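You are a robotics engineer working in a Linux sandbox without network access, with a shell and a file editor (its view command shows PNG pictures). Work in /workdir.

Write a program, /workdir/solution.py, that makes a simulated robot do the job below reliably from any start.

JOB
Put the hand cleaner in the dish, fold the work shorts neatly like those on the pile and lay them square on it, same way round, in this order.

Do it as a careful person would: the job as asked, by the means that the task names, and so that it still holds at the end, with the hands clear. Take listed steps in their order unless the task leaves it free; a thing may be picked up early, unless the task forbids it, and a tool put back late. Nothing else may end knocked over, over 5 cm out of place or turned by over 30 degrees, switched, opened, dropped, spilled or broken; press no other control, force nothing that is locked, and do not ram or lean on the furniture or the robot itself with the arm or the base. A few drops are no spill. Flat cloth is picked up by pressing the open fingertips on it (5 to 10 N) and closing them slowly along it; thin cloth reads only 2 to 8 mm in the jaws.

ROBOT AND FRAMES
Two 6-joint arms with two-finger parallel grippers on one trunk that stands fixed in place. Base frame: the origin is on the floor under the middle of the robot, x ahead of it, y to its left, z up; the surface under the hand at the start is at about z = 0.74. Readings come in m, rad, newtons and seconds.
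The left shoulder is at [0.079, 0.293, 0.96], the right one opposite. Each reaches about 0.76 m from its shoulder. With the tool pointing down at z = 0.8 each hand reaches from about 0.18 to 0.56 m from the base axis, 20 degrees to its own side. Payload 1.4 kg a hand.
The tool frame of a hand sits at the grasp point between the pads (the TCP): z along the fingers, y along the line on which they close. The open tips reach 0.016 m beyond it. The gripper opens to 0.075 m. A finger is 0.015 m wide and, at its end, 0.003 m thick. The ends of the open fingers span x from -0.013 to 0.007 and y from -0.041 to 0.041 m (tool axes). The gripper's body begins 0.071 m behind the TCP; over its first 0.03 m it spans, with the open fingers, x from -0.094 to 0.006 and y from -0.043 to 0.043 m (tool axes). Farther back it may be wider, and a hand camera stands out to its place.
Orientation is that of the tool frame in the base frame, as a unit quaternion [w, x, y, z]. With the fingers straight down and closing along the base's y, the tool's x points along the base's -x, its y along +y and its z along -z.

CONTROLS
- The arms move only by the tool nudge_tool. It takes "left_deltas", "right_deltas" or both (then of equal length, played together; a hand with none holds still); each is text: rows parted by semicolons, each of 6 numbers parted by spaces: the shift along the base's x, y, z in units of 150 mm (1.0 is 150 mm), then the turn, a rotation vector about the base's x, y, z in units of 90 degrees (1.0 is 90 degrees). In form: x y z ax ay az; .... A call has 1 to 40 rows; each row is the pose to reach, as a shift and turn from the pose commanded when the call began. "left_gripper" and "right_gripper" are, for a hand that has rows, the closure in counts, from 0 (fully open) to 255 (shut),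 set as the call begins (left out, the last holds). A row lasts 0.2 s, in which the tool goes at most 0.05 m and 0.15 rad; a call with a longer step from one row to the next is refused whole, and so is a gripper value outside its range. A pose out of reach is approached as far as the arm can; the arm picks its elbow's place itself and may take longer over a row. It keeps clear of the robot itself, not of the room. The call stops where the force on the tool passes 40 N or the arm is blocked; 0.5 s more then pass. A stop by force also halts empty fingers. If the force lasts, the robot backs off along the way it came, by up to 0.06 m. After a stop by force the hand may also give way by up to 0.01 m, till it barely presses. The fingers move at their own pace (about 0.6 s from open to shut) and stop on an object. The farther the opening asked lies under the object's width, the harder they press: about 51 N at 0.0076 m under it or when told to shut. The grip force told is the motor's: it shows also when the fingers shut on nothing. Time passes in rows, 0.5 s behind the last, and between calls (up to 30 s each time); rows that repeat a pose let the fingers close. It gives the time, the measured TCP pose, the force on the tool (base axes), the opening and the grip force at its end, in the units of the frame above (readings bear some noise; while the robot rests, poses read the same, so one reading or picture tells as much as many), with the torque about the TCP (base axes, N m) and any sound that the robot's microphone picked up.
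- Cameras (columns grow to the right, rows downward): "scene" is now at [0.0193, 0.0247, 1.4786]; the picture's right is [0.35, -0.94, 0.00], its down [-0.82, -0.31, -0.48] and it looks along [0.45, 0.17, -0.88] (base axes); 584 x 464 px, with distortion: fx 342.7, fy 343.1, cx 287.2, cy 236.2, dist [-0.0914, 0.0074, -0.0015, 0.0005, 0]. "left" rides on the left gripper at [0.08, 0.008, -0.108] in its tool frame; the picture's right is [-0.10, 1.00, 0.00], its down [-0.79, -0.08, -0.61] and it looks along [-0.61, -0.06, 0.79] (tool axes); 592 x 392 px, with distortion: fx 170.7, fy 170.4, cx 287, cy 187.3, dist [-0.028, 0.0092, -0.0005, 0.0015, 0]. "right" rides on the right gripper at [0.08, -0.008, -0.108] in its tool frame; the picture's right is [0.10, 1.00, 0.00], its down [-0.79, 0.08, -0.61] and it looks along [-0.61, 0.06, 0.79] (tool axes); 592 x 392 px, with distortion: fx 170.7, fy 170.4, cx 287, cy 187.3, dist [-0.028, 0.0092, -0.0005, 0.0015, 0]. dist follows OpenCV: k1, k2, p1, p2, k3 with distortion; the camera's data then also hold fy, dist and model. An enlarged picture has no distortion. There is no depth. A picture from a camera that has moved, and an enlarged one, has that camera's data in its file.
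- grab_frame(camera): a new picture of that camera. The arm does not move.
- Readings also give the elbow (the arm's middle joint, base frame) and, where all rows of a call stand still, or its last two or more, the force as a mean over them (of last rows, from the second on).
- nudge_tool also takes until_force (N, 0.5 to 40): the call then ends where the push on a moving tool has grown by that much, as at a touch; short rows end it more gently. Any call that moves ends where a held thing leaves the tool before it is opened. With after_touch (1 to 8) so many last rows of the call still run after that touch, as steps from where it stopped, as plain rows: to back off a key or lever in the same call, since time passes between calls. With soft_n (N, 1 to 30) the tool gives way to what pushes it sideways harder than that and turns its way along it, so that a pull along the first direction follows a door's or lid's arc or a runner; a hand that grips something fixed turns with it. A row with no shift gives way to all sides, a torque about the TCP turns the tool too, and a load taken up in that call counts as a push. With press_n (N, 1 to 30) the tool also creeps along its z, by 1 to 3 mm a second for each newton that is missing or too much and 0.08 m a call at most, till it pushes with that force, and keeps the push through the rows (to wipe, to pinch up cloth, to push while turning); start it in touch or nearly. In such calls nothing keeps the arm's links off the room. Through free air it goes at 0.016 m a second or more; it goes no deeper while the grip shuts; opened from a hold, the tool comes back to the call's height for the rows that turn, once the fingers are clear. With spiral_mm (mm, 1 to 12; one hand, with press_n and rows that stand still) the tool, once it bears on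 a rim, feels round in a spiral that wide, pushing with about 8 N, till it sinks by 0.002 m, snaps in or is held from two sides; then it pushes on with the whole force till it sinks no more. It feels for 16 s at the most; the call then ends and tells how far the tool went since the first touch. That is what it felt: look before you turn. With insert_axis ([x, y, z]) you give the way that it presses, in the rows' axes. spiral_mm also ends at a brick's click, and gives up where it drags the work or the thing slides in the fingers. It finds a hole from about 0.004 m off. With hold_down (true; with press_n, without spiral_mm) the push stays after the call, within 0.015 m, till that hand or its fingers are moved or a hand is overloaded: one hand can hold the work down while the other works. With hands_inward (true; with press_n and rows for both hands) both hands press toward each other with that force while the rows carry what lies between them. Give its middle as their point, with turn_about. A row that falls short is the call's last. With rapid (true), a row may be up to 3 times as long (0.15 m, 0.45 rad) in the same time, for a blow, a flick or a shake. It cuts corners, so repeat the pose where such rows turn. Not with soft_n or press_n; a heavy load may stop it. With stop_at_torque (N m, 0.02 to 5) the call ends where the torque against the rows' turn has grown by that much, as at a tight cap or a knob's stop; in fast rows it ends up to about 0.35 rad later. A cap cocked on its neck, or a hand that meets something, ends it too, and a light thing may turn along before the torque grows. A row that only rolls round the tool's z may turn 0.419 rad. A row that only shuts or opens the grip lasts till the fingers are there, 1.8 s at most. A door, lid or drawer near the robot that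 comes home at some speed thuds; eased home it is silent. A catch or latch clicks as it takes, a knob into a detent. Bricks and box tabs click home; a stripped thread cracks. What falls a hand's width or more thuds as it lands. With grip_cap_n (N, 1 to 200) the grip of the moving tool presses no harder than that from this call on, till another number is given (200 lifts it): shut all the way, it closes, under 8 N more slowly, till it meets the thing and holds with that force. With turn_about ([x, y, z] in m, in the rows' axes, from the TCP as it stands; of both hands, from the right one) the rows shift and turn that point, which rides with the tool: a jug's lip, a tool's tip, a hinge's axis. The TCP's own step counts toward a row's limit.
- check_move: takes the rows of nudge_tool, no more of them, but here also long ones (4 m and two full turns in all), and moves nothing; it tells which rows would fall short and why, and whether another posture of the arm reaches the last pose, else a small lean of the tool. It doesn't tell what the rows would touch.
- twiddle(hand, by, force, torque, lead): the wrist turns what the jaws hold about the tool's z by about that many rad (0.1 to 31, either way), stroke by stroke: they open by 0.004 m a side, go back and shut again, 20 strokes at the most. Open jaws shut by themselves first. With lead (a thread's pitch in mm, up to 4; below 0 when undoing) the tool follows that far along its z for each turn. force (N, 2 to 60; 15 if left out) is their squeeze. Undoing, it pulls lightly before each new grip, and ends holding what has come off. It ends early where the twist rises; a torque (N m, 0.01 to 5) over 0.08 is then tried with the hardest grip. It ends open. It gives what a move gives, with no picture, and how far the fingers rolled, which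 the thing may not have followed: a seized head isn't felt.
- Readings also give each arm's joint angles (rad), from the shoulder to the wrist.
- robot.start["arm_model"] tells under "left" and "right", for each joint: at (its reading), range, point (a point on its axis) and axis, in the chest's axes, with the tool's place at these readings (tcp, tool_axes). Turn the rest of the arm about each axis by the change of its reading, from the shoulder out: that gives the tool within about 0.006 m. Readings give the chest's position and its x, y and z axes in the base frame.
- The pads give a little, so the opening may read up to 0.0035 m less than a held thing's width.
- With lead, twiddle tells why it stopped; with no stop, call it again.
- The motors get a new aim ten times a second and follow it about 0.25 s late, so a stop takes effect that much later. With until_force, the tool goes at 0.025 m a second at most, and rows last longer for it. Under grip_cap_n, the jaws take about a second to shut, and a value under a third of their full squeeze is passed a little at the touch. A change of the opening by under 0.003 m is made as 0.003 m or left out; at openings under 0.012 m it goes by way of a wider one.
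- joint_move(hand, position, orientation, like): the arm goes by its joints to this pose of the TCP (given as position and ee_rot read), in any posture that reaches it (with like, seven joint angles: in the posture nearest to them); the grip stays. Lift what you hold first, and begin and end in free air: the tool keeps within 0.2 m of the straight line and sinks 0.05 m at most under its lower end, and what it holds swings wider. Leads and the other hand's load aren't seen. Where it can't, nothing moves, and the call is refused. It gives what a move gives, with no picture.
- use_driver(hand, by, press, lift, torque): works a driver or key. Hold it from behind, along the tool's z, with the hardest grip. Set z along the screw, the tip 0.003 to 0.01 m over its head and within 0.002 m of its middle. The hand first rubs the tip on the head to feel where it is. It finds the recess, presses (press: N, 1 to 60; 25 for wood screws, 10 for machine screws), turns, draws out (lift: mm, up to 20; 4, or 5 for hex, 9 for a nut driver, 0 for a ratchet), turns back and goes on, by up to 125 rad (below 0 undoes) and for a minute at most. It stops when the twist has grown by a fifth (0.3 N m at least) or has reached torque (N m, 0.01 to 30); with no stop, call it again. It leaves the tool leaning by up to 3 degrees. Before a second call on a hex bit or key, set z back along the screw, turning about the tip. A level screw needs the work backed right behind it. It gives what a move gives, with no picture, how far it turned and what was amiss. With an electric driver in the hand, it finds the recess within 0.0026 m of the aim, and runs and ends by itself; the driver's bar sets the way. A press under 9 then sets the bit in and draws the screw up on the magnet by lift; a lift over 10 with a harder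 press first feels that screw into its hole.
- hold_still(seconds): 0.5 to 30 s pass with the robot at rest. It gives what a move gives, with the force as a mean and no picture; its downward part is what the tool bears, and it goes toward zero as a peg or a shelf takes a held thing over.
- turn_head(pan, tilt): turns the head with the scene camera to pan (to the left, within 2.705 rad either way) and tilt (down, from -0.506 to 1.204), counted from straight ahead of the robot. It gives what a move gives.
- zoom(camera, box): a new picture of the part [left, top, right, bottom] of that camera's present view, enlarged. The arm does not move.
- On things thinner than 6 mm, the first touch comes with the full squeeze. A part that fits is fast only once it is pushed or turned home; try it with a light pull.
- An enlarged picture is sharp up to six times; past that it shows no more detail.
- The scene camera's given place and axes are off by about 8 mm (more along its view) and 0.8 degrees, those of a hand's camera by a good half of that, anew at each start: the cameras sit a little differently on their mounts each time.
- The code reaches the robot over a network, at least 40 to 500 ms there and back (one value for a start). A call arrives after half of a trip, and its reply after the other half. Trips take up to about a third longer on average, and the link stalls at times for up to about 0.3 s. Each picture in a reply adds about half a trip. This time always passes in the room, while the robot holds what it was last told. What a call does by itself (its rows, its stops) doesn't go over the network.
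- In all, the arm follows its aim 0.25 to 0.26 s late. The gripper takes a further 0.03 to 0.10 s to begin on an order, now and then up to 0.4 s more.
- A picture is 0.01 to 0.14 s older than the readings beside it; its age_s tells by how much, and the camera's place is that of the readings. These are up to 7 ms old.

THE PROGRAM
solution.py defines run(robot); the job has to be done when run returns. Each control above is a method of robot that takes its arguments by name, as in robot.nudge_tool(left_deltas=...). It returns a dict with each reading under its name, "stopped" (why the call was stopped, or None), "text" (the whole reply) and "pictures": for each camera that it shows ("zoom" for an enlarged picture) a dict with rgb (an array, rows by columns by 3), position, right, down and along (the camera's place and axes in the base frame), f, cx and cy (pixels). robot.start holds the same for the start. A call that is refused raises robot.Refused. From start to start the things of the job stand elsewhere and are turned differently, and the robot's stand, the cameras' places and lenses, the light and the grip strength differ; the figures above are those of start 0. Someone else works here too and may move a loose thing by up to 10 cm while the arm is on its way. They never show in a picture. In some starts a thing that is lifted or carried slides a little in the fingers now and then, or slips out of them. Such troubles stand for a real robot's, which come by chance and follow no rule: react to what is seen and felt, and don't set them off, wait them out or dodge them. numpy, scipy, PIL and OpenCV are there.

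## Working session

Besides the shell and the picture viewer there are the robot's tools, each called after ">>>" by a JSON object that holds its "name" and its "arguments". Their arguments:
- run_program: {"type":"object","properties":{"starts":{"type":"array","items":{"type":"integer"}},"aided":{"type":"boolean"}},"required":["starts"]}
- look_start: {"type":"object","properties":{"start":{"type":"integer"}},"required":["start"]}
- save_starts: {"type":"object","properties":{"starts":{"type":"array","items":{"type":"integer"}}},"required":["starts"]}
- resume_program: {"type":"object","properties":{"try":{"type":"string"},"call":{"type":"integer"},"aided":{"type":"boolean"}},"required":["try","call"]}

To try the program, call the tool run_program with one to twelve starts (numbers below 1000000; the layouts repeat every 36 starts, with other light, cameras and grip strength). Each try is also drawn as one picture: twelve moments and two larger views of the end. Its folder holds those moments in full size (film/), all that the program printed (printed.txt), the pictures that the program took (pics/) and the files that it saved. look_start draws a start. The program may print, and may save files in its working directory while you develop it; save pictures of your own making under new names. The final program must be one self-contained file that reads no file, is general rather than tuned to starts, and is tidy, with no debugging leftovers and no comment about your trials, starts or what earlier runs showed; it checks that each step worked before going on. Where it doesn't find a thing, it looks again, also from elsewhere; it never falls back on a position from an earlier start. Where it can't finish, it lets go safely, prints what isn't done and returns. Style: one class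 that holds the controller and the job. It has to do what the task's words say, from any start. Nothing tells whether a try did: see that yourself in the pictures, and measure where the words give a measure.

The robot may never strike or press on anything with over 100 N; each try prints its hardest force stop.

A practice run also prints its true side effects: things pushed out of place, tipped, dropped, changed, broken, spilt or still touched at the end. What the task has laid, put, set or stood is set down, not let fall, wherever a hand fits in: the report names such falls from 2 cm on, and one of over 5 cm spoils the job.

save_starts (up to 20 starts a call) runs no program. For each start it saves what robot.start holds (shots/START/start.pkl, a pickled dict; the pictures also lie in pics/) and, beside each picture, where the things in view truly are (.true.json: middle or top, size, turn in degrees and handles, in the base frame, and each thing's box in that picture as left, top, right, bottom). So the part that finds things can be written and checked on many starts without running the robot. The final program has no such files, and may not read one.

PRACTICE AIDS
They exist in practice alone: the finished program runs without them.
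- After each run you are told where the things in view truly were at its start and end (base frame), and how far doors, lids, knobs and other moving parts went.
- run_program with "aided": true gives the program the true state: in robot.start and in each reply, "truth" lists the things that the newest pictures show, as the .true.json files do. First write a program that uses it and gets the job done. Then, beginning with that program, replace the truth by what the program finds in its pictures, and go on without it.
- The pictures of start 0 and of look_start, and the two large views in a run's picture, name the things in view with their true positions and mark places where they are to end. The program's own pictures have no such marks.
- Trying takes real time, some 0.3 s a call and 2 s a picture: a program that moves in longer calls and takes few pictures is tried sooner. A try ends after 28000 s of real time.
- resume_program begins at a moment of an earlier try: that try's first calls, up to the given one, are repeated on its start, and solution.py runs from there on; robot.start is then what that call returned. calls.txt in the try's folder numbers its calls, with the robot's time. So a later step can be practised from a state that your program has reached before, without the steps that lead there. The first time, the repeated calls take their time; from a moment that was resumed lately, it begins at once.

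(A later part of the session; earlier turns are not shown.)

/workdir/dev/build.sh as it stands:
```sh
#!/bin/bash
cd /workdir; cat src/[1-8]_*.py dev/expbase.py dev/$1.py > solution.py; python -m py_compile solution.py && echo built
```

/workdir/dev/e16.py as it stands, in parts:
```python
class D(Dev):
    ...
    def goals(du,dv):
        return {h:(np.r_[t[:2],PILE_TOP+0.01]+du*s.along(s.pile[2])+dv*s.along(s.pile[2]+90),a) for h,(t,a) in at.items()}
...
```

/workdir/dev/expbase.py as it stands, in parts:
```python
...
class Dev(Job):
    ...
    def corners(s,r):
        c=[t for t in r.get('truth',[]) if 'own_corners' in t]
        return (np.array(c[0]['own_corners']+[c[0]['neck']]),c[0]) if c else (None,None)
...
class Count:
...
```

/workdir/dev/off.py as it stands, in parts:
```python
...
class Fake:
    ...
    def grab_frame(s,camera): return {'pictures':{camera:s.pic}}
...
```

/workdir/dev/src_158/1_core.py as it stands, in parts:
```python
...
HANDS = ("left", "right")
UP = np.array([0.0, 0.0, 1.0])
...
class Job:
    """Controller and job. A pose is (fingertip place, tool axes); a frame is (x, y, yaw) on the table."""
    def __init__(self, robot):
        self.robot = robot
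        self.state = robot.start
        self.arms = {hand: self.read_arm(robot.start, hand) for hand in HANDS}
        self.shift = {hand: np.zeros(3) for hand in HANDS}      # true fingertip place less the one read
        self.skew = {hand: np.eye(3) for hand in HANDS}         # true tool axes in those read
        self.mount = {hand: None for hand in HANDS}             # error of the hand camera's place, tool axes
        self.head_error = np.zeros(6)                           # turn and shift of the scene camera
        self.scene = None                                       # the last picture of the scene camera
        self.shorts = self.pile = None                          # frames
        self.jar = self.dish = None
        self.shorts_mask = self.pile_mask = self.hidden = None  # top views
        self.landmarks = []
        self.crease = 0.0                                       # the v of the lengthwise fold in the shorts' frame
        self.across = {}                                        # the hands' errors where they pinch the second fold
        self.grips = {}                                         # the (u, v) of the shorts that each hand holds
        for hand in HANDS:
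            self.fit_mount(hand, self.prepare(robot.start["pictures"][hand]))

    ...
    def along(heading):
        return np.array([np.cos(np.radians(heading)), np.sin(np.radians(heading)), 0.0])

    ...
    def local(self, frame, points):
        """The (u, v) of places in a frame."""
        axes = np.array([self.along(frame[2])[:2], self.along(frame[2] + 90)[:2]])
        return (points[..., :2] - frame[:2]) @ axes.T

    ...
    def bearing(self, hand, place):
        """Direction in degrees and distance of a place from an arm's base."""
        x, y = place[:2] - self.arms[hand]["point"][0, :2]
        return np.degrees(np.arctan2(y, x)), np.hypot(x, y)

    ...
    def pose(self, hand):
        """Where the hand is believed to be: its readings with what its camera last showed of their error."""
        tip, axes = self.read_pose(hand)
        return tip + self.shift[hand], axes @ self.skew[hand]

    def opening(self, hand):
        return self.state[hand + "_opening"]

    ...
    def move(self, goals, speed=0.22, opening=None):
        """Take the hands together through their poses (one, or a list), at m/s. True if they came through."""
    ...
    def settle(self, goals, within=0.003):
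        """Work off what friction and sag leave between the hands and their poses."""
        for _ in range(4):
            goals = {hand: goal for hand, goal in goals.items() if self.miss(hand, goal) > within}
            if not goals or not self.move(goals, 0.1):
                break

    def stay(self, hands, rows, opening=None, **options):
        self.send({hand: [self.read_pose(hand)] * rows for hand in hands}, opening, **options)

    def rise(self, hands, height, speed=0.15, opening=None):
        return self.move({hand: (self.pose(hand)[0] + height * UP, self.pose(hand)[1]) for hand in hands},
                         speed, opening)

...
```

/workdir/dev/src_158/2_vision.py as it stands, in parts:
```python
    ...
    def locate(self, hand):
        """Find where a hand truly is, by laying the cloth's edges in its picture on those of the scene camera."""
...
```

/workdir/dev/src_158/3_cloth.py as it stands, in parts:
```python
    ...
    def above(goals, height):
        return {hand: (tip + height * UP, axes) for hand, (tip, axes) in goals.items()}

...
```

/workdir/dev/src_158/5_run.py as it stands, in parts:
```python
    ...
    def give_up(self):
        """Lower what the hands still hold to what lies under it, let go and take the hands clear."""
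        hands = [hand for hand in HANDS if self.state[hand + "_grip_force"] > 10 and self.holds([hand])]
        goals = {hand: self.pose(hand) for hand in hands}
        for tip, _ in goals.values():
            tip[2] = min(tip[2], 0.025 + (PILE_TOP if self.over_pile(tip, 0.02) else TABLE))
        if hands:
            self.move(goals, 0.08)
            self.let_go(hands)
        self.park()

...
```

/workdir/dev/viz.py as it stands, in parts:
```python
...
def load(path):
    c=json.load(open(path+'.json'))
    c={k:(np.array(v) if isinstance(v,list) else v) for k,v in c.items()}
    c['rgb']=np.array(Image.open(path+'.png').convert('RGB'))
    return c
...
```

View /workdir/pics/a.png

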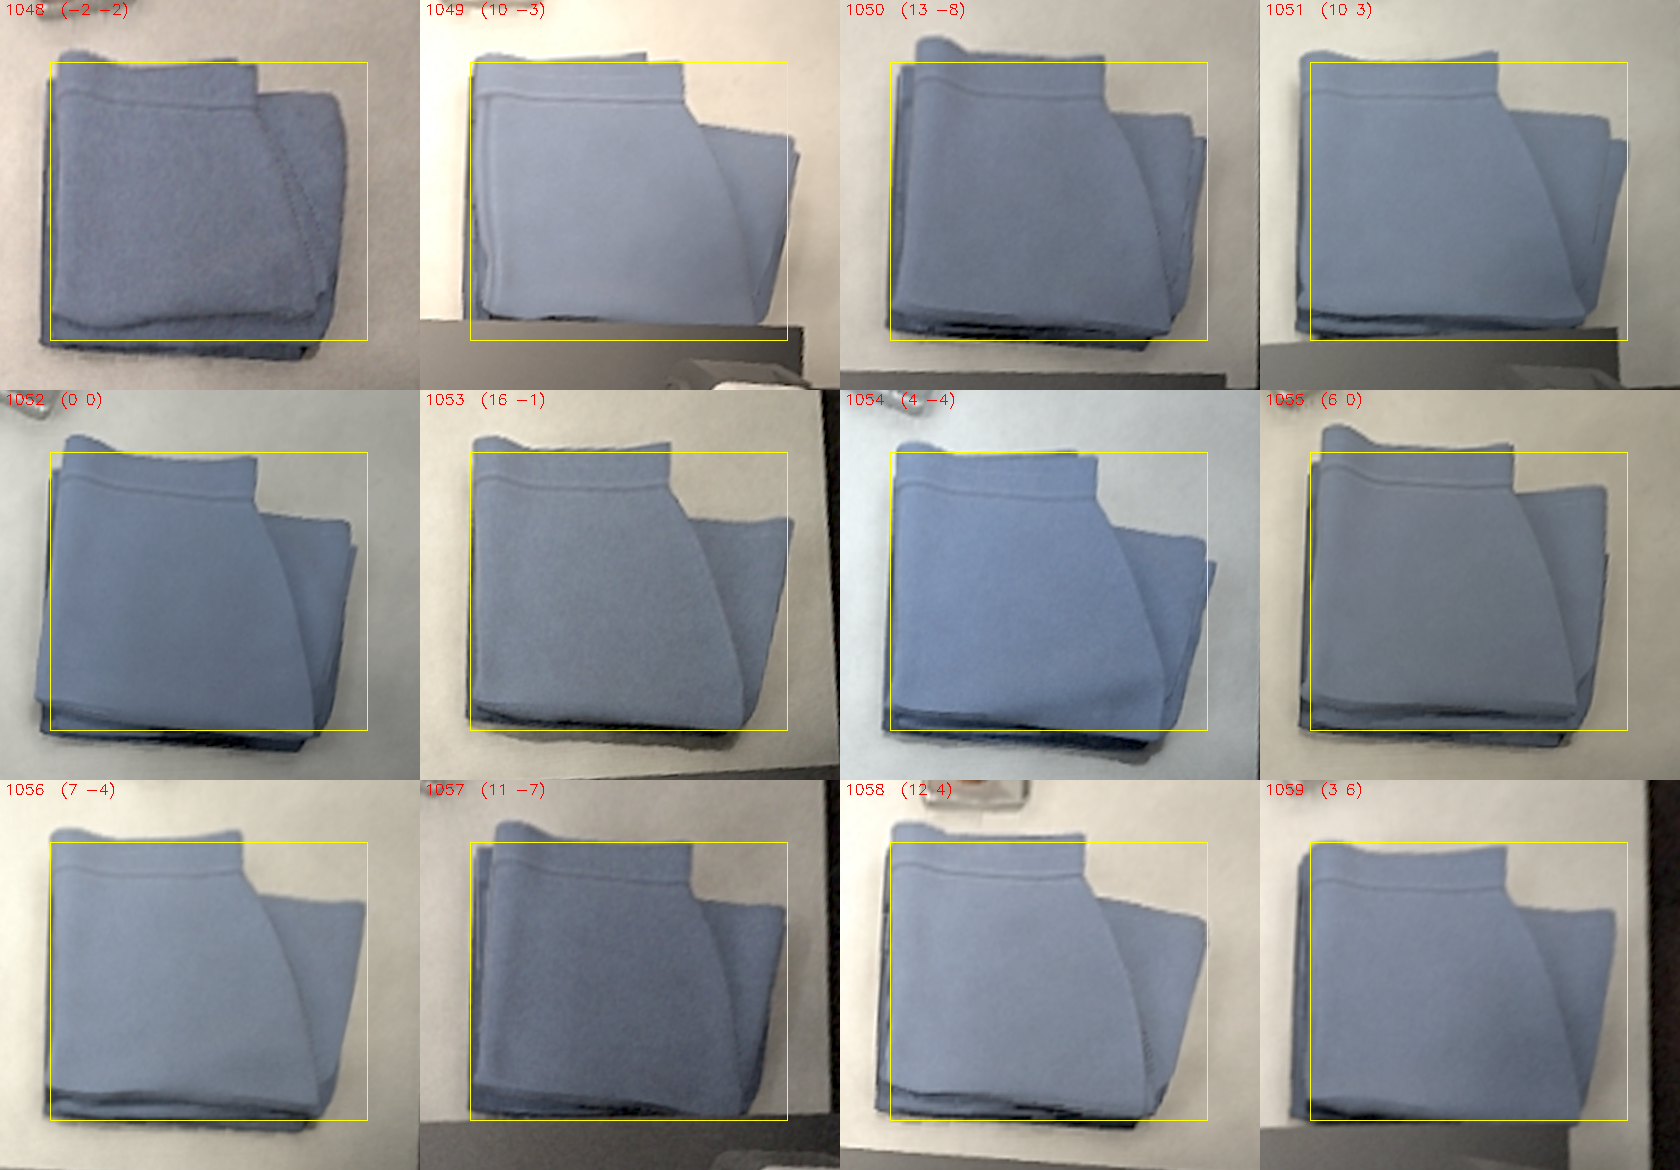

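```bash
cd /workdir/dev; ls -lt *.py | head -50 | awk '{print $6,$7,$8,$9,$5}' | column -c 160; cat expbase.py; for f in e36 e37 e38 e39 e40 e41; do echo "=== $f"; head -60 $f.py; done
```

```text
import pickle as _pk, json as _js, os as _os
def _I(a): return ' '.join('%d'%v for v in np.round(np.ravel(a)*1000))
class Dev(Job):
    def __init__(s, robot, load=None):
        if load:
            s.__dict__.update(_pk.load(open(load,'rb'))); s.robot=robot; s.state=robot.start
        else:
            Job.__init__(s, robot); s.truths()
    def truths(s):
        T=s.robot.start.get('truth',[]); c=[t for t in T if 'own_corners' in t]
        def far(i):
            U=_js.load(open('/workdir/shots/%d/pics/000_scene.true.json'%i))['things']; D={t['name']:t for t in U if 'centre' in t and not t['name'].startswith('folded')}
            p=_pk.load(open('/workdir/shots/%d/start.pkl'%i,'rb'))
            return sum(np.abs(np.array(t['centre'])-D[t['name']]['centre']).sum() for t in T if t['name'] in D and 'centre' in t)+0.1*np.abs(np.array(p['left_position'])-s.robot.start['left_position']).sum()+0.1*np.abs(np.array(p['right_position'])-s.robot.start['right_position']).sum()
        s.layout=min(range(36),key=far); U=_js.load(open('/workdir/shots/%d/pics/000_scene.true.json'%s.layout))['things']
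        C=np.array([t for t in U if 'own_corners' in t][0]['own_corners'])[:,:2]; h=(C[0]+C[1])/2; w=(C[2]+C[3])/2; s.tf=np.r_[h,np.degrees(np.arctan2(*(w-h)[::-1]))]
        pl=max([t for t in U if t['name'].startswith('folded')],key=lambda t:t['centre'][2]); f=np.r_[pl['centre'][:2],pl['yaw']+90]; s.pf=np.r_[s.spot(f,-0.139,0.158,0)[:2],f[2]]
    def save(s,name):
        open(name+'.stamp','w').write(_js.dumps(list(s.state['left_joint angles'])+list(s.state['right_joint angles'])+list(s.state['left_ft_force'])+[s.state['time_s']/100]))
        _pk.dump({k:v for k,v in s.__dict__.items() if k not in ('robot','state')},open(name+'.pkl','wb'))
        print(' [%s %d]'%(name,s.robot.n),end='')
    def send(s,*a,**k):
        Job.send(s,*a,**k)
        for l in s.state['text'].split('\n'):
            if not l.startswith(('time_s','left_','right_','chest','head pan','left joints','right joints','hardest press','stops so far')): print(' !%d'%s.robot.n,l[:1]+('B' if 'body' in l else 'R') if 'out of reach' in l else l[:120],end=';')
    def note(s,tag,hands=HANDS):
        print(' %s '%tag+' | '.join('%s z%d op%.1f'%(_I(s.local(s.pile if tag[0]=='u' else s.shorts,s.pose(h)[0])),s.pose(h)[0][2]*1000,s.opening(h)*1000) for h in hands),end=';')
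    def locate(s,hand):
        ok=Job.locate(s,hand)
        if not ok: print(' loc',hand,'FAILED',end=';')
        return ok
    def cloth_has_moved(s):
        before = ndimage.binary_dilation(s.blue(s.scene), iterations=4); r=Job.cloth_has_moved(s)
        n=(s.blue(s.scene)&~before).sum(); n>200 and print(' new%d'%n,end=';'); return r
    def stay(s,hands,rows,opening=None,**k):
        w=lambda:' | '.join('%d,%.1f'%(s.local(s.shorts,s.pose(h)[0])[0]*1000,np.degrees(np.arcsin(s.pose(h)[1][2,1]))) for h in hands)
        two='press_n' in k and k['press_n']>10 and len(hands)==2
        Job.stay(s,hands,rows,opening,**k)

    def pinch(s,goals,*a,**k):
        Job.pinch(s,goals,*a,**k); print(' pinch',' '.join('%.1f'%(s.opening(h)*1000) for h in goals),end=';')
    def find_waist_rims(s):
        r=Job.find_waist_rims(s); print(' rim',r and _I(r[0]-r[1]),end=''); return r
    def find_overhang(s):
        r=Job.find_overhang(s); print(' over',r if r is None else _I(r[0])+' a'+_I(r[1]),'at',_I(s.local(s.pile,np.array([s.pose(h)[0] for h in HANDS]))),end=';'); return r
    def put_jar_in_dish(s):
        r=Job.put_jar_in_dish(s); print('layout',s.layout,'jar',r,end=';'); s.save('jar'); return r
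    def halve_shorts(s):
        r=Job.halve_shorts(s); s.halved(); print(' crease',_I(s.crease),end=';'); s.save('half'); return r
    def take_fold(s):
        r=Job.take_fold(s); s.nspan=0
        if r:
            P,t=s.corners(s.zoom())
            if P is not None: print(' drawn',_I((s.local(s.lower,P)-s.before)[[1,2,4],0]),end=';')
        s.save('held'); return r
    def span(s,*a):
        s.nspan=getattr(s,'nspan',99)+1
        if s.nspan==-5:
            P,t=s.corners(s.robot.zoom(camera='scene',box=[200,100,583,400]))
            if P is not None:
                T=np.array([s.pose(h)[0] for h in HANDS]); e=T[0]-T[1]; d=np.linalg.norm(e); e/=d; Q=P-T[1]; al=Q@e
                print('\n HANG drop',_I(np.linalg.norm(Q-al[:,None]*e,axis=1)),'along',_I(al),'apart %d'%(d*1000),end=';')
        return Job.span(s,*a)
    def smooth_fold(s,*a):
        Job.smooth_fold(s,*a)
    def square_up(s,*a):
        s.save('draped'); Job.square_up(s,*a); s.save('square')
    def stack_shorts(s):
        r=Job.stack_shorts(s); s.result(); return r
    def side(s):
        g=(s.spot(s.pile,0.075,0.07,0.80),s.attitude(s.pile[2]-90,38)); s.move({'left':[(np.array([0.38,0.3,1.0]),s.attitude(0,25)),(g[0]+[0.03,0.05,0.1],g[1]),g]},opening=WIDE)
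        v=s.peer('left'); p=s.project(v,s.spot(s.pile,0.03,-0.1,0.79)); s.robot.zoom(camera='left',box=[int(p[0]-75),int(p[1]-45),int(p[0]+75),int(p[1]+45)]); s.rise(['left'],0.1)
    def corners(s,r):
        c=[t for t in r.get('truth',[]) if 'own_corners' in t]
        return (np.array(c[0]['own_corners']+[c[0]['neck']]),c[0]) if c else (None,None)
    def halved(s):
        """truth of the top half in the lower half's frame, and that frame against the one seen"""
        P,t=s.corners(s.zoom())
        if P is None: return
        way=P[2,:2]-P[1,:2]; yaw=np.degrees(np.arctan2(way[1],way[0])-np.arctan2(0.120,0.485)); f=np.r_[s.spot(np.r_[P[1,:2],yaw],0,0.317,0)[:2],yaw]
        s.lower=f; L=s.before=s.local(f,P); print('\n HALF hem',_I(L[0]-L[1]),'waist',_I(L[3]-L[2]),'top',t['top_z'],end=';')
    def zoom(s,frame=None,u=0.24,v=-0.15,r=0.34):
        c=s.spot(s.shorts if frame is None else frame,u,v,0.75); p=s.project(s.scene,c+r*np.array([[0.8,1,0],[0.8,-1,0],[-0.8,1,0],[-0.8,-1,0]]))
        lo,hi=np.maximum(p.min(0),0),np.minimum(p.max(0),[583,463])
        return s.robot.zoom(camera='scene',box=[int(lo[0]),int(lo[1]),int(hi[0]),int(hi[1])])
    def result(s):
        P,t=s.corners(s.zoom(s.pile,0.15,-0.16,0.28))
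        if P is not None:
            L=s.local(s.pf,P); print(' RESULT hems',_I(L[0]),'/',_I(L[1]),'waists',_I(L[3]),'/',_I(L[2]),'neck',_I(L[4]),'top',t['top_z'],'m',_I((0.485-L[2,0]+L[1,0])/2),'dif',_I(L[2,1]-L[1,1]))
    def snap(s,u): pass
    def variant(s,tag):
        for k in range(999):
            try: _os.makedirs('/workdir/dev/count/%s/%d'%(tag,k)); return k
            except FileExistsError: pass
class Count:
    def __init__(s,r,n=0): s.r=r; s.start=r.start; s.Refused=r.Refused; s.n=n
    def __getattr__(s,k):
        f=getattr(s.r,k)
        def g(**kw):
            s.n+=1; return f(**kw)
        return g
np.set_printoptions(precision=3,suppress=True)

def resumed(robot,cls):
    import glob
    r=robot.start; me=np.array(list(r['left_joint angles'])+list(r['right_joint angles'])+list(r['left_ft_force'])+[r['time_s']/100]); w=np.r_[np.ones(14),0.002,0.002,0.002,1]
    p=min(glob.glob('/workdir/runs/*/*.stamp'),key=lambda p:np.abs(w*(np.array(_js.load(open(p)))-me)).sum())
    print('from',p[14:-6],end=';'); return cls(Count(robot),load=p[:-6]+'.pkl')
=== e36
VARIANTS=[dict(),dict(slack=0.02),dict(late=1),dict(shake=1)]
TAG='e36a'
class E(Dev):
    def save(s,n): pass
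    def take_fold(s): return True
    def hang(s,tag):
        P,t=s.corners(s.robot.zoom(camera='scene',box=[100,100,583,440]))
        if P is not None:
            T=np.array([s.pose(h)[0] for h in HANDS]); d=np.linalg.norm(T[0]-T[1])
            print(' %s dw'%tag,_I(P[3]-P[2]),'dh',_I(P[0]-P[1]),'apart %d'%(d*1000),end=';')
    def span(s,*a):
        g=Job.span(s,*a)
        if s.V.get('slack'):
            w=g['left'][0]-g['right'][0]; d=np.linalg.norm(w); whole=s.grips['left'][1]-s.grips['right'][1]
            g['right']=(g['left'][0]-w/d*(whole-s.V['slack']),g['right'][1])
        return g
    def drape(self, target, pitch):
        start = self.shifted(self.shorts, np.mean([grip[0] for grip in self.grips.values()]))
        over = self.shifted(target, 0.18)
        way = [(start, 0.88, 10, 0), (start, 1.05, 45, 0), ((start + over) / 2, 1.05, 52, 0.5), (over, 1.05, 60, 1)]
        if self.V.get('late'): way[:2]=[(start,0.88,0,0),(start,1.02,15,0)]
        way += [(self.shifted(target, u), z, lean, 1) for u, z, lean in (
            (0.3, 1.05, 70), (0.3, 1.05, 70), (0.295, 1.0, 70), (0.265, 0.955, 65), (0.2, 0.915, 50), (0.14, 0.87, 35),
            (0.095, 0.825, 15))]
        for k,(frame, z, lean, share) in enumerate(way):
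            pitches = 8 + share * (pitch - 8), share * np.interp(z, [0.8, 0.95], [10, 0])
            self.move(self.span(frame, z, lean, pitches), 0.15 if z > 1.04 else 0.1)
            if k in (0,1,3,10): self.hang(str(k))
            if k==1 and self.V.get('shake'):
                rows={h:[(self.read_pose(h)[0]+dz*UP,self.read_pose(h)[1]) for dz in (0.045,0,0.045,0,0)] for h in HANDS}
                self.send(rows); self.hang('s')
        return False
    def result(s): pass
def run(robot):
    st=1016 if robot.start['time_s']<112 else 1023
    s=E(Count(robot),load='/workdir/dev/state_%d.pkl'%st); s.V=VARIANTS[s.variant(TAG+str(st))%len(VARIANTS)]; print(s.V,end='')
    s.stack_shorts()
=== e37
class E(Dev):
    def save(s,n): pass
    def shot(s):
        s.robot.zoom(camera='right',box=[215,105,355,215]); print(' op %.1f %.1f'%(s.opening('left')*1000,s.opening('right')*1000),'z',_I([s.pose(h)[0][2] for h in HANDS]),end=';')
def run(robot):
    st=1016 if robot.start['time_s']<112 else 1023
    s=E(Count(robot),load='/workdir/dev/state_%d.pkl'%st)
    press = dict(press_n=15, insert_axis=[0, 0, -1])
    s.shot()
    for op in (0.055,0.04,0.028,0.016,0.0):
        s.stay(HANDS,3,op,grip_cap_n=7,**press); s.shot()
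    s.stay(HANDS,2,0.0,grip_cap_n=200,**press); s.shot()
    s.rise(HANDS,0.03,0.1); s.rise(HANDS,0.03,0.1); s.shot()
    s.rise(HANDS,0.07,0.1); s.shot()
=== e38
class E(Dev):
    def save(s,n): pass
    def shot(s):
        s.robot.zoom(camera='right',box=[215,115,355,225])
        p=s.project(s.scene,s.pose('right')[0]); s.robot.zoom(camera='scene',box=[int(p[0]-45),int(p[1]-40),int(p[0]+45),int(p[1]+31)])
        print(' op %.1f %.1f'%(s.opening('left')*1000,s.opening('right')*1000),'z',_I([s.pose(h)[0][2] for h in HANDS]),end=';')
def run(robot):
    st=1016 if robot.start['time_s']<112 else 1023
    s=E(Count(robot),load='/workdir/dev/state_%d.pkl'%st)
    s.shot()
    start = s.shifted(s.shorts, 0.21)
    s.move(s.span(start,0.88,10,(8,0)),0.1); s.shot()
    s.move(s.span(start,1.05,45,(8,0)),0.15); s.shot()
=== e39
VARIANTS=[dict(),dict(dv=0.016),dict(lv=-0.016),dict(du=-0.012)]
TAG='e39a'
class E(Dev):
    def save(s,n): pass
    def approach(s,g): s.move(s.above(g,0.06))
    def cloth_has_moved(s): return False
    def take_fold(s): return Job.take_fold(s)
    def fold_grips(s):
        g=Job.fold_grips(s); a,b=s.along(s.shorts[2]),s.along(s.shorts[2]+90); V=s.V
        return {h:(g[h][0]+a*V.get('du',0)+b*V.get(k,0),g[h][1]) for h,k in zip(HANDS,('lv','dv'))}
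    def hang(s,tag):
        P,t=s.corners(s.robot.zoom(camera='scene',box=[100,100,583,440]))
        if P is not None:
            T=np.array([s.pose(h)[0] for h in HANDS]); d=np.linalg.norm(T[0]-T[1])
            print(' %s dw'%tag,_I(P[3]-P[2]),'dh',_I(P[0]-P[1]),'drops',_I(T[:,2].mean()-P[:,2]),'apart %d'%(d*1000),end=';')
    def drape(self, target, pitch):
        start = self.shifted(self.shorts, np.mean([grip[0] for grip in self.grips.values()]))
        for k,(frame, z, lean, share) in enumerate([(start, 0.88, 10, 0), (start, 1.05, 45, 0),(start, 1.05, 45, 0)]):
            self.move(self.span(frame, z, lean, (8,0)), 0.15 if z > 1.04 else 0.1)
            if k!=1: self.hang(str(k))
        return False
    def result(s): pass
def run(robot):
    st=1016 if robot.start['time_s']<95 else 1023
    s=E(Count(robot),load='/workdir/dev/state_%d.pkl'%st); s.V=VARIANTS[s.variant(TAG+str(st))%len(VARIANTS)]; print(s.V,end='')
    s.stack_shorts()
=== e40
VARIANTS=[dict(n=4),dict(n=8)]
TAG='e40a'
class E(Dev):
    def save(s,n): pass
def run(robot):
    st=1016 if robot.start['time_s']<160 else 1023
    s=E(Count(robot),load='/workdir/dev/state_%d.pkl'%st); s.V=VARIANTS[s.variant(TAG+str(st))%len(VARIANTS)]; print(s.V,end='')
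    start,end=s.spot(s.pile,0.17,-0.18,PILE_TOP+0.012),s.spot(s.pile,0.205,-0.16,PILE_TOP+0.012)
    axes=s.attitude(s.bearing('right',start)[0],10)
    g={'right':(start,axes)}
    s.approach(g); s.move(s.above(g,0.02),0.1,0.02); s.settle(s.above(g,0.018)); s.move(g,0.04)
    press=dict(press_n=s.V['n'],insert_axis=[0,0,-1])
    s.stay(g,3,**press); s.note('u0',['right'])
    tip,ax=s.read_pose('right')
    s.send({'right':[(tip+(end-start)*t,ax) for t in np.linspace(0.125,1,8)]},**press); s.note('u1',['right'])
    s.rise(g,0.07,0.1); s.park(); s.result()
=== e41
class E(Dev):
    def save(s,n): pass
def run(robot):
    st=1016 if robot.start['time_s']<160 else 1023
    s=E(Count(robot),load='/workdir/dev/state_%d.pkl'%st)
    for _ in range(3):
        if not s.top_is_askew(): break
        s.stroke_top(); s.result()
    print(s.lies_on_pile()); s.result()bash: column: command not found
```

```bash
cd /workdir; python -c "
import json
for t in json.load(open('shots/3/pics/000_scene.true.json'))['things']: print(t)
"; ls -lt --time-style=+%d_%H:%M dev/*.py | head -64 | awk '{printf "%s %s; ", $6,$7}' | sed 's#dev/##g'; echo; grep -l "locate" dev/e*.py dev/t*.py dev/[a-d]*.py dev/[f-s]*.py dev/[u-z]*.py | tr '\n' ' '
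```

```text
{'name': 'hand cleaner', 'centre': [0.367, -0.229, 0.798], 'size': [0.055, 0.055, 0.052], 'yaw': -87.0, 'tilt': 0, 'foot_top_z': [0.772, 0.824], 'box': [412, 250, 443, 279]}
{'name': 'dish', 'top': [0.697, -0.221, 0.744], 'size': [0.098, 0.088], 'yaw': -113.0}
{'name': 'blue work shorts', 'centre': [0.468, 0.24, 0.743], 'corners': [[0.247, -0.089, 0.746], [0.72, 0.054, 0.747], [0.699, 0.447, 0.751], [0.214, 0.544, 0.746]], 'top_z': 0.758, 'own_corners': [[0.214, 0.544, 0.746], [0.247, -0.089, 0.746], [0.72, 0.054, 0.747], [0.699, 0.447, 0.751]], 'lies_open': 1.0, 'neck': [0.71, 0.252, 0.742], 'box': [141, 121, 357, 304]}
{'name': 'folded blue shorts', 'centre': [0.373, -0.272, 0.764], 'size': [0.317, 0.278, 0.016], 'yaw': -86.0, 'tilt': 0, 'foot_top_z': [0.756, 0.772], 'box': [371, 214, 496, 340]}
{'name': 'folded blue shorts', 'centre': [0.355, -0.273, 0.748], 'size': [0.317, 0.278, 0.016], 'yaw': -88.0, 'tilt': 0, 'foot_top_z': [0.737, 0.758], 'box': [365, 217, 485, 345]}
26_08:56 u3.py; 26_08:55 u4.py; 26_08:54 u2.py; 26_08:54 u1.py; 26_08:08 e41.py; 26_07:53 e40.py; 26_07:52 w2.py; 26_07:36 e39.py; 26_07:32 e38.py; 26_07:32 zz.py; 26_07:26 e37.py; 26_07:13 e36.py; 26_07:12 rebuild.py; 26_06:44 final_129.py; 26_06:43 w1.py; 26_06:23 t73.py; 26_05:44 e35.py; 26_05:43 t72.py; 26_05:43 t71.py; 26_05:42 t70.py; 26_05:42 t69.py; 26_05:40 t68.py; 26_05:24 e34.py; 26_05:22 fin.py; 26_05:22 meas.py; 26_05:05 e33.py; 26_05:04 t67.py; 26_04:58 t66.py; 26_04:57 t65.py; 26_04:55 t64.py; 26_04:54 t63.py; 26_04:53 t62.py; 26_04:46 e32.py; 26_04:45 t61.py; 26_04:17 e31.py; 26_04:17 expbase.py; 26_04:17 t60.py; 26_04:16 t59.py; 26_04:16 t58.py; 26_04:15 t57.py; 26_03:44 e30.py; 26_03:42 t56.py; 26_03:42 t55.py; 26_03:40 t54.py; 26_03:39 t53.py; 26_03:37 e29.py; 26_03:18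 e28.py; 26_03:05 e27.py; 26_02:42 e26.py; 26_02:41 t52.py; 26_02:40 t51.py; 26_02:38 t50.py; 26_02:37 t49.py; 26_02:37 dishset.py; 26_02:37 t48.py; 26_02:36 t47.py; 26_02:36 t46.py; 26_02:35 t45.py; 26_02:25 t44.py; 26_02:25 t43.py; 26_01:48 p6.py; 26_01:48 e25.py; 26_01:47 p5.py; 26_01:34 p4.py; 
dev/e14.py dev/e18.py dev/e19.py dev/e34.py dev/e7.py dev/expbase.py dev/t1.py dev/t3.py dev/t9.py dev/final_129.py dev/rebuild.py 
```

```bash
cd /workdir; ls runs | sed 's/_.*//' | uniq -c | awk '{printf "%s:%s ", $2,$1}'; echo; for r in 106 111 120; do for d in runs/${r}_*; do echo $d; head -c 700 $d/printed.txt; done; done 2>/dev/null | head -60
```

```text
002:1 004:1 005:1 006:3 007:1 008:1 009:1 010:1 011:4 012:1 013:1 014:1 015:1 016:4 017:12 018:2 019:4 020:6 021:6 022:6 023:6 024:6 025:6 026:6 027:4 028:1 029:1 030:6 031:4 032:1 033:1 034:1 035:1 036:6 037:1 038:1 039:1 040:6 041:1 042:1 043:1 044:1 045:1 046:1 047:1 048:1 049:1 050:1 051:1 052:1 053:6 054:4 055:4 056:1 057:6 058:1 059:1 060:1 061:1 062:8 063:8 064:6 065:5 066:8 067:8 068:6 069:1 070:1 071:1 072:1 073:1 074:1 075:1 076:1 077:1 078:1 079:1 080:1 081:1 082:1 083:1 084:1 085:1 086:1 087:1 088:1 089:1 090:8 091:6 092:1 093:1 094:6 095:8 100:1 101:8 102:1 103:1 104:1 105:1 106:10 107:10 108:1 109:1 110:1 111:1 112:1 113:1 114:1 115:1 116:12 117:1 118:9 119:8 120:8 121:12 122:12 123:1 124:1 125:1 126:1 127:1 128:1 129:12 130:1 131:1 132:1 133:1 134:1 135:1 136:1 137:1 139:1 140:1 141:1 142:1 143:1 144:1 145:1 146:1 147:1 148:1 149:1 150:1 151:1 152:1 153:1 154:1 155:1 156:12 157:12 158:1 159:12 
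runs/106_start16
16 {'b': 0.003} pinch 6.8; gap 27 46 hand 290 745 flap 41; rim None rim 186
 HALF hem 5 30 waist 0 26 top 0.769; crease 8; slid -4 9
runs/106_start21
21 {'b': 0.005} pinch 3.1; gap 26 40 hand 284 758 flap 40; rim 211 rim 190
 HALF hem 2 12 waist -7 3 top 0.768; crease 2; slid -12 2
runs/106_start45
9 {'b': 0.003} pinch 7.8; gap 26 46 hand 290 752 flap 40; rim None rim None
 HALF hem 8 4 waist 1 11 top 0.766; crease 1; slid -5 8
runs/106_start47
11 {'b': 0.005} pinch 3.5; gap 27 37 hand 293 746 flap 29; rim 207 rim 192
 HALF hem -7 22 waist -10 9 top 0.767; crease 4; slid -7 6
runs/106_start49
13 {'b': 0.003} pinch 8.1; gap 27 39 hand 285 750 flap 38; rim None rim None
 HALF hem 11 9 waist 2 21 top 0.765; crease 2; slid -4 7
runs/106_start52
16 {'b': 0.003} pinch 3.6; gap 26 37 hand 291 746 flap 31; rim 211 rim 192
 HALF hem -4 23 waist -10 9 top 0.766; crease 7; slid -7 5
runs/106_start53
17 {'b': 0.003} pinch 3.9; gap 27 37 hand 283 753 flap 38; rim 197 rim 190
 HALF hem 14 -5 waist 3 12 top 0.77; crease 5; slid -2 0
runs/106_start54
18 {'b': 0.005} pinch 4.1; gap 27 41 hand 285 748 flap 40; rim 214 rim 198 rim 192
 HALF hem -1 23 waist -10 11 top 0.766; crease 4; slid -6 2
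runs/106_start55
19 {'b': 0.005} pinch 3.7; gap 27 45 hand 292 748 flap 37; rim 206 rim 187
 HALF hem -3 21 waist -7 5 top 0.767; crease 2; slid -5 8
runs/106_start56
20 {'b': 0.005} pinch 3.9; gap 26 47 hand 292 752 flap 40; rim 213 rim 201 rim 187
 HALF hem -1 28 waist -18 2 top 0.779; crease 8; slid -10 7
runs/111_start61
from 107_start61/draped;
 draped   hands 107 -27 95 -258 hems 226 -303 / 273 -283 waist 309 -159 neck 295 21
 75       hands 84 -28 79 -255 hems 228 -306 / 268 -278 waist 308 -156 neck 285 26
 58       hands 69 -27 63 -254 hems 221 -308 / 256 -278 waist 299 -154 neck 270 27
 aside-12 hands 64 -38 60 -264 hems 218 -307 / 252 -278 waist 294 -153 neck 258 26
 pull 8   hands 60 -40 55 -266 hems 218 -309 / 251 -281 waist 292 -155 neck 254 24
 turn-3   hands 57 -39 41 -265 hems 205 -317 / 240 -291 waist 284 -165 neck 254 15
 pull 8   hands 52 -39 33 -266 hems 197 -320 / 231 -298 waist 277 -172 neck 253 8
 end      hands 172 519 125 -185 hems 197 -319 / 231 -298 waist 277 -172 neck 252 9runs/120_start20
 took True 12; !15 rB; !16 rB; !17 rB; !18 rB; !19 rB;planted 207 -378 772
 at 206 -411 772 h18 p-0; took True 49; at 331 -404 772 h-56 p32; took True 66;layout 20 jar True;True
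runs/120_start21
 took True 12;planted 223 -222 772
 at 240 -243 772 h-37 p25; took True 30;layout 21 jar True;True
runs/120_start22
 took True 12; !17 rB;planted 224 -275 772
 at 224 -299 772 h-55 p-25; took True 45; at 337 -298 772 h-40 p39; took True 62;layout 22 jar True;True
runs/120_start29
 took True 13;planted 224 -359 772
 at 217 -365 772 h32 p-0; at 242 -423 765 h-129 p37; took True 52;layout 29 jar True;True
runs/120_start32
 took True 12; !15 rB; !16 rB; !17 rB;planted 212 -214 772
 at 211 -212 772 h-25 p-0; took True 44; at 336 -216 772 h-19 p28; took True 61;layout 32 jar True;True
runs/120_start34
 took True 14;planted 228 -235 772
 at 240 -242 772 h113 p39; !34 rB; took True 37;layout 34 jar True;True
runs/120_start5
 took True 12;planted 219 -210 772
 at 234 -215 772 h-29 p27; at 264 -238 742 h-78 p27; at 218 -218 765 h-27 p-0; took True 52; at 346 -210 772 h-14 p27; took True 69;layout 5 jar True;True
```

```bash
cd /workdir/dev; cat > e42.py <<'EOF'
class E(Dev):
    def save(s,n): pass
    def rec(s,tag,hands=True,true=False):
        d={'state':{k:v for k,v in s.state.items() if k not in ('pictures','truth','text')},'n':s.robot.n}
        d['pose']={h:s.pose(h) for h in HANDS}; d['loc']={}; d['pics']={}
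        if hands:
            for h in HANDS:
                keep=s.shift[h],s.skew[h]
                ok=Job.locate(s,h); d['loc'][h]=s.pose(h) if ok else None
                s.shift[h],s.skew[h]=keep
        if true:
            P,t=s.corners(s.robot.grab_frame(camera='scene')); d['P']=P
        s.log[tag]=d
    def pinch(self, goals, opening, force, even=False):
        if len(goals)<2 or 'hover' in self.log: return Dev.pinch(self,goals,opening,force,even)
        self.log['goals']=goals; self.log['shorts']=self.shorts; self.log['crease']=self.crease; self.log['lower']=self.lower
        self.log['job']={k:v for k,v in self.__dict__.items() if k in ('shift','skew','mount','landmarks','hidden','shorts','pile','across','head_error')}
        self.log['job']=_pk.loads(_pk.dumps(self.log['job']))
        press = dict(press_n=force, insert_axis=[0, 0, -1])
        self.rec('hover',true=True)
        self.move(self.above(goals, 0.016), 0.12, opening)
        self.settle(self.above(goals, 0.014))
        self.rec('low')
        self.grips.update({hand: self.local(self.shorts, self.pose(hand)[0]) for hand in goals})
        self.move({hand: [(tip - 0.003 * UP, axes),
                          (tip - 0.0012 * force * (UP + even * self.along(self.bearing(hand, tip)[0])), axes)]
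                   for hand, (tip, axes) in goals.items()}, 0.04)
        self.rec('touch',False)
        self.stay(goals, 3, **press)
        self.rec('pressed',true=True)
        self.stay(goals, 8, 0.0, grip_cap_n=7, **press)
        self.rec('closing',False)
        self.stay(goals, 2, 0.0, grip_cap_n=200, **press)
        if min(self.state[hand + "_grip_force"] for hand in goals) < 25:
            self.stay(goals, 2, 0.0, grip_cap_n=45)
        self.rec('closed',False,True)
        self.rise(goals, 0.03, 0.1)
        self.rec('lifted',False,True)
        print(' pinch',' '.join('%.1f'%(self.opening(h)*1000) for h in goals),end=';')
    def take_fold(s):
        s.nspan=0; return Job.take_fold(s)
    def span(s,*a):
        s.nspan+=1
        if s.nspan in (3,7,12): s.rec('span%d'%s.nspan,False,True)
        return Job.span(s,*a)
    def find_overhang(s): return Job.find_overhang(s)
    def find_waist_rims(s): return Job.find_waist_rims(s)
    def result(s):
        Dev.result(s); s.rec('end',False,True); s.log['pf']=s.pf; _pk.dump(s.log,open('log.pkl','wb'))
def run(robot):
    s=E(Count(robot)); s.log={}; s.run()
EOF
./build.sh e42
```

```text
built
```

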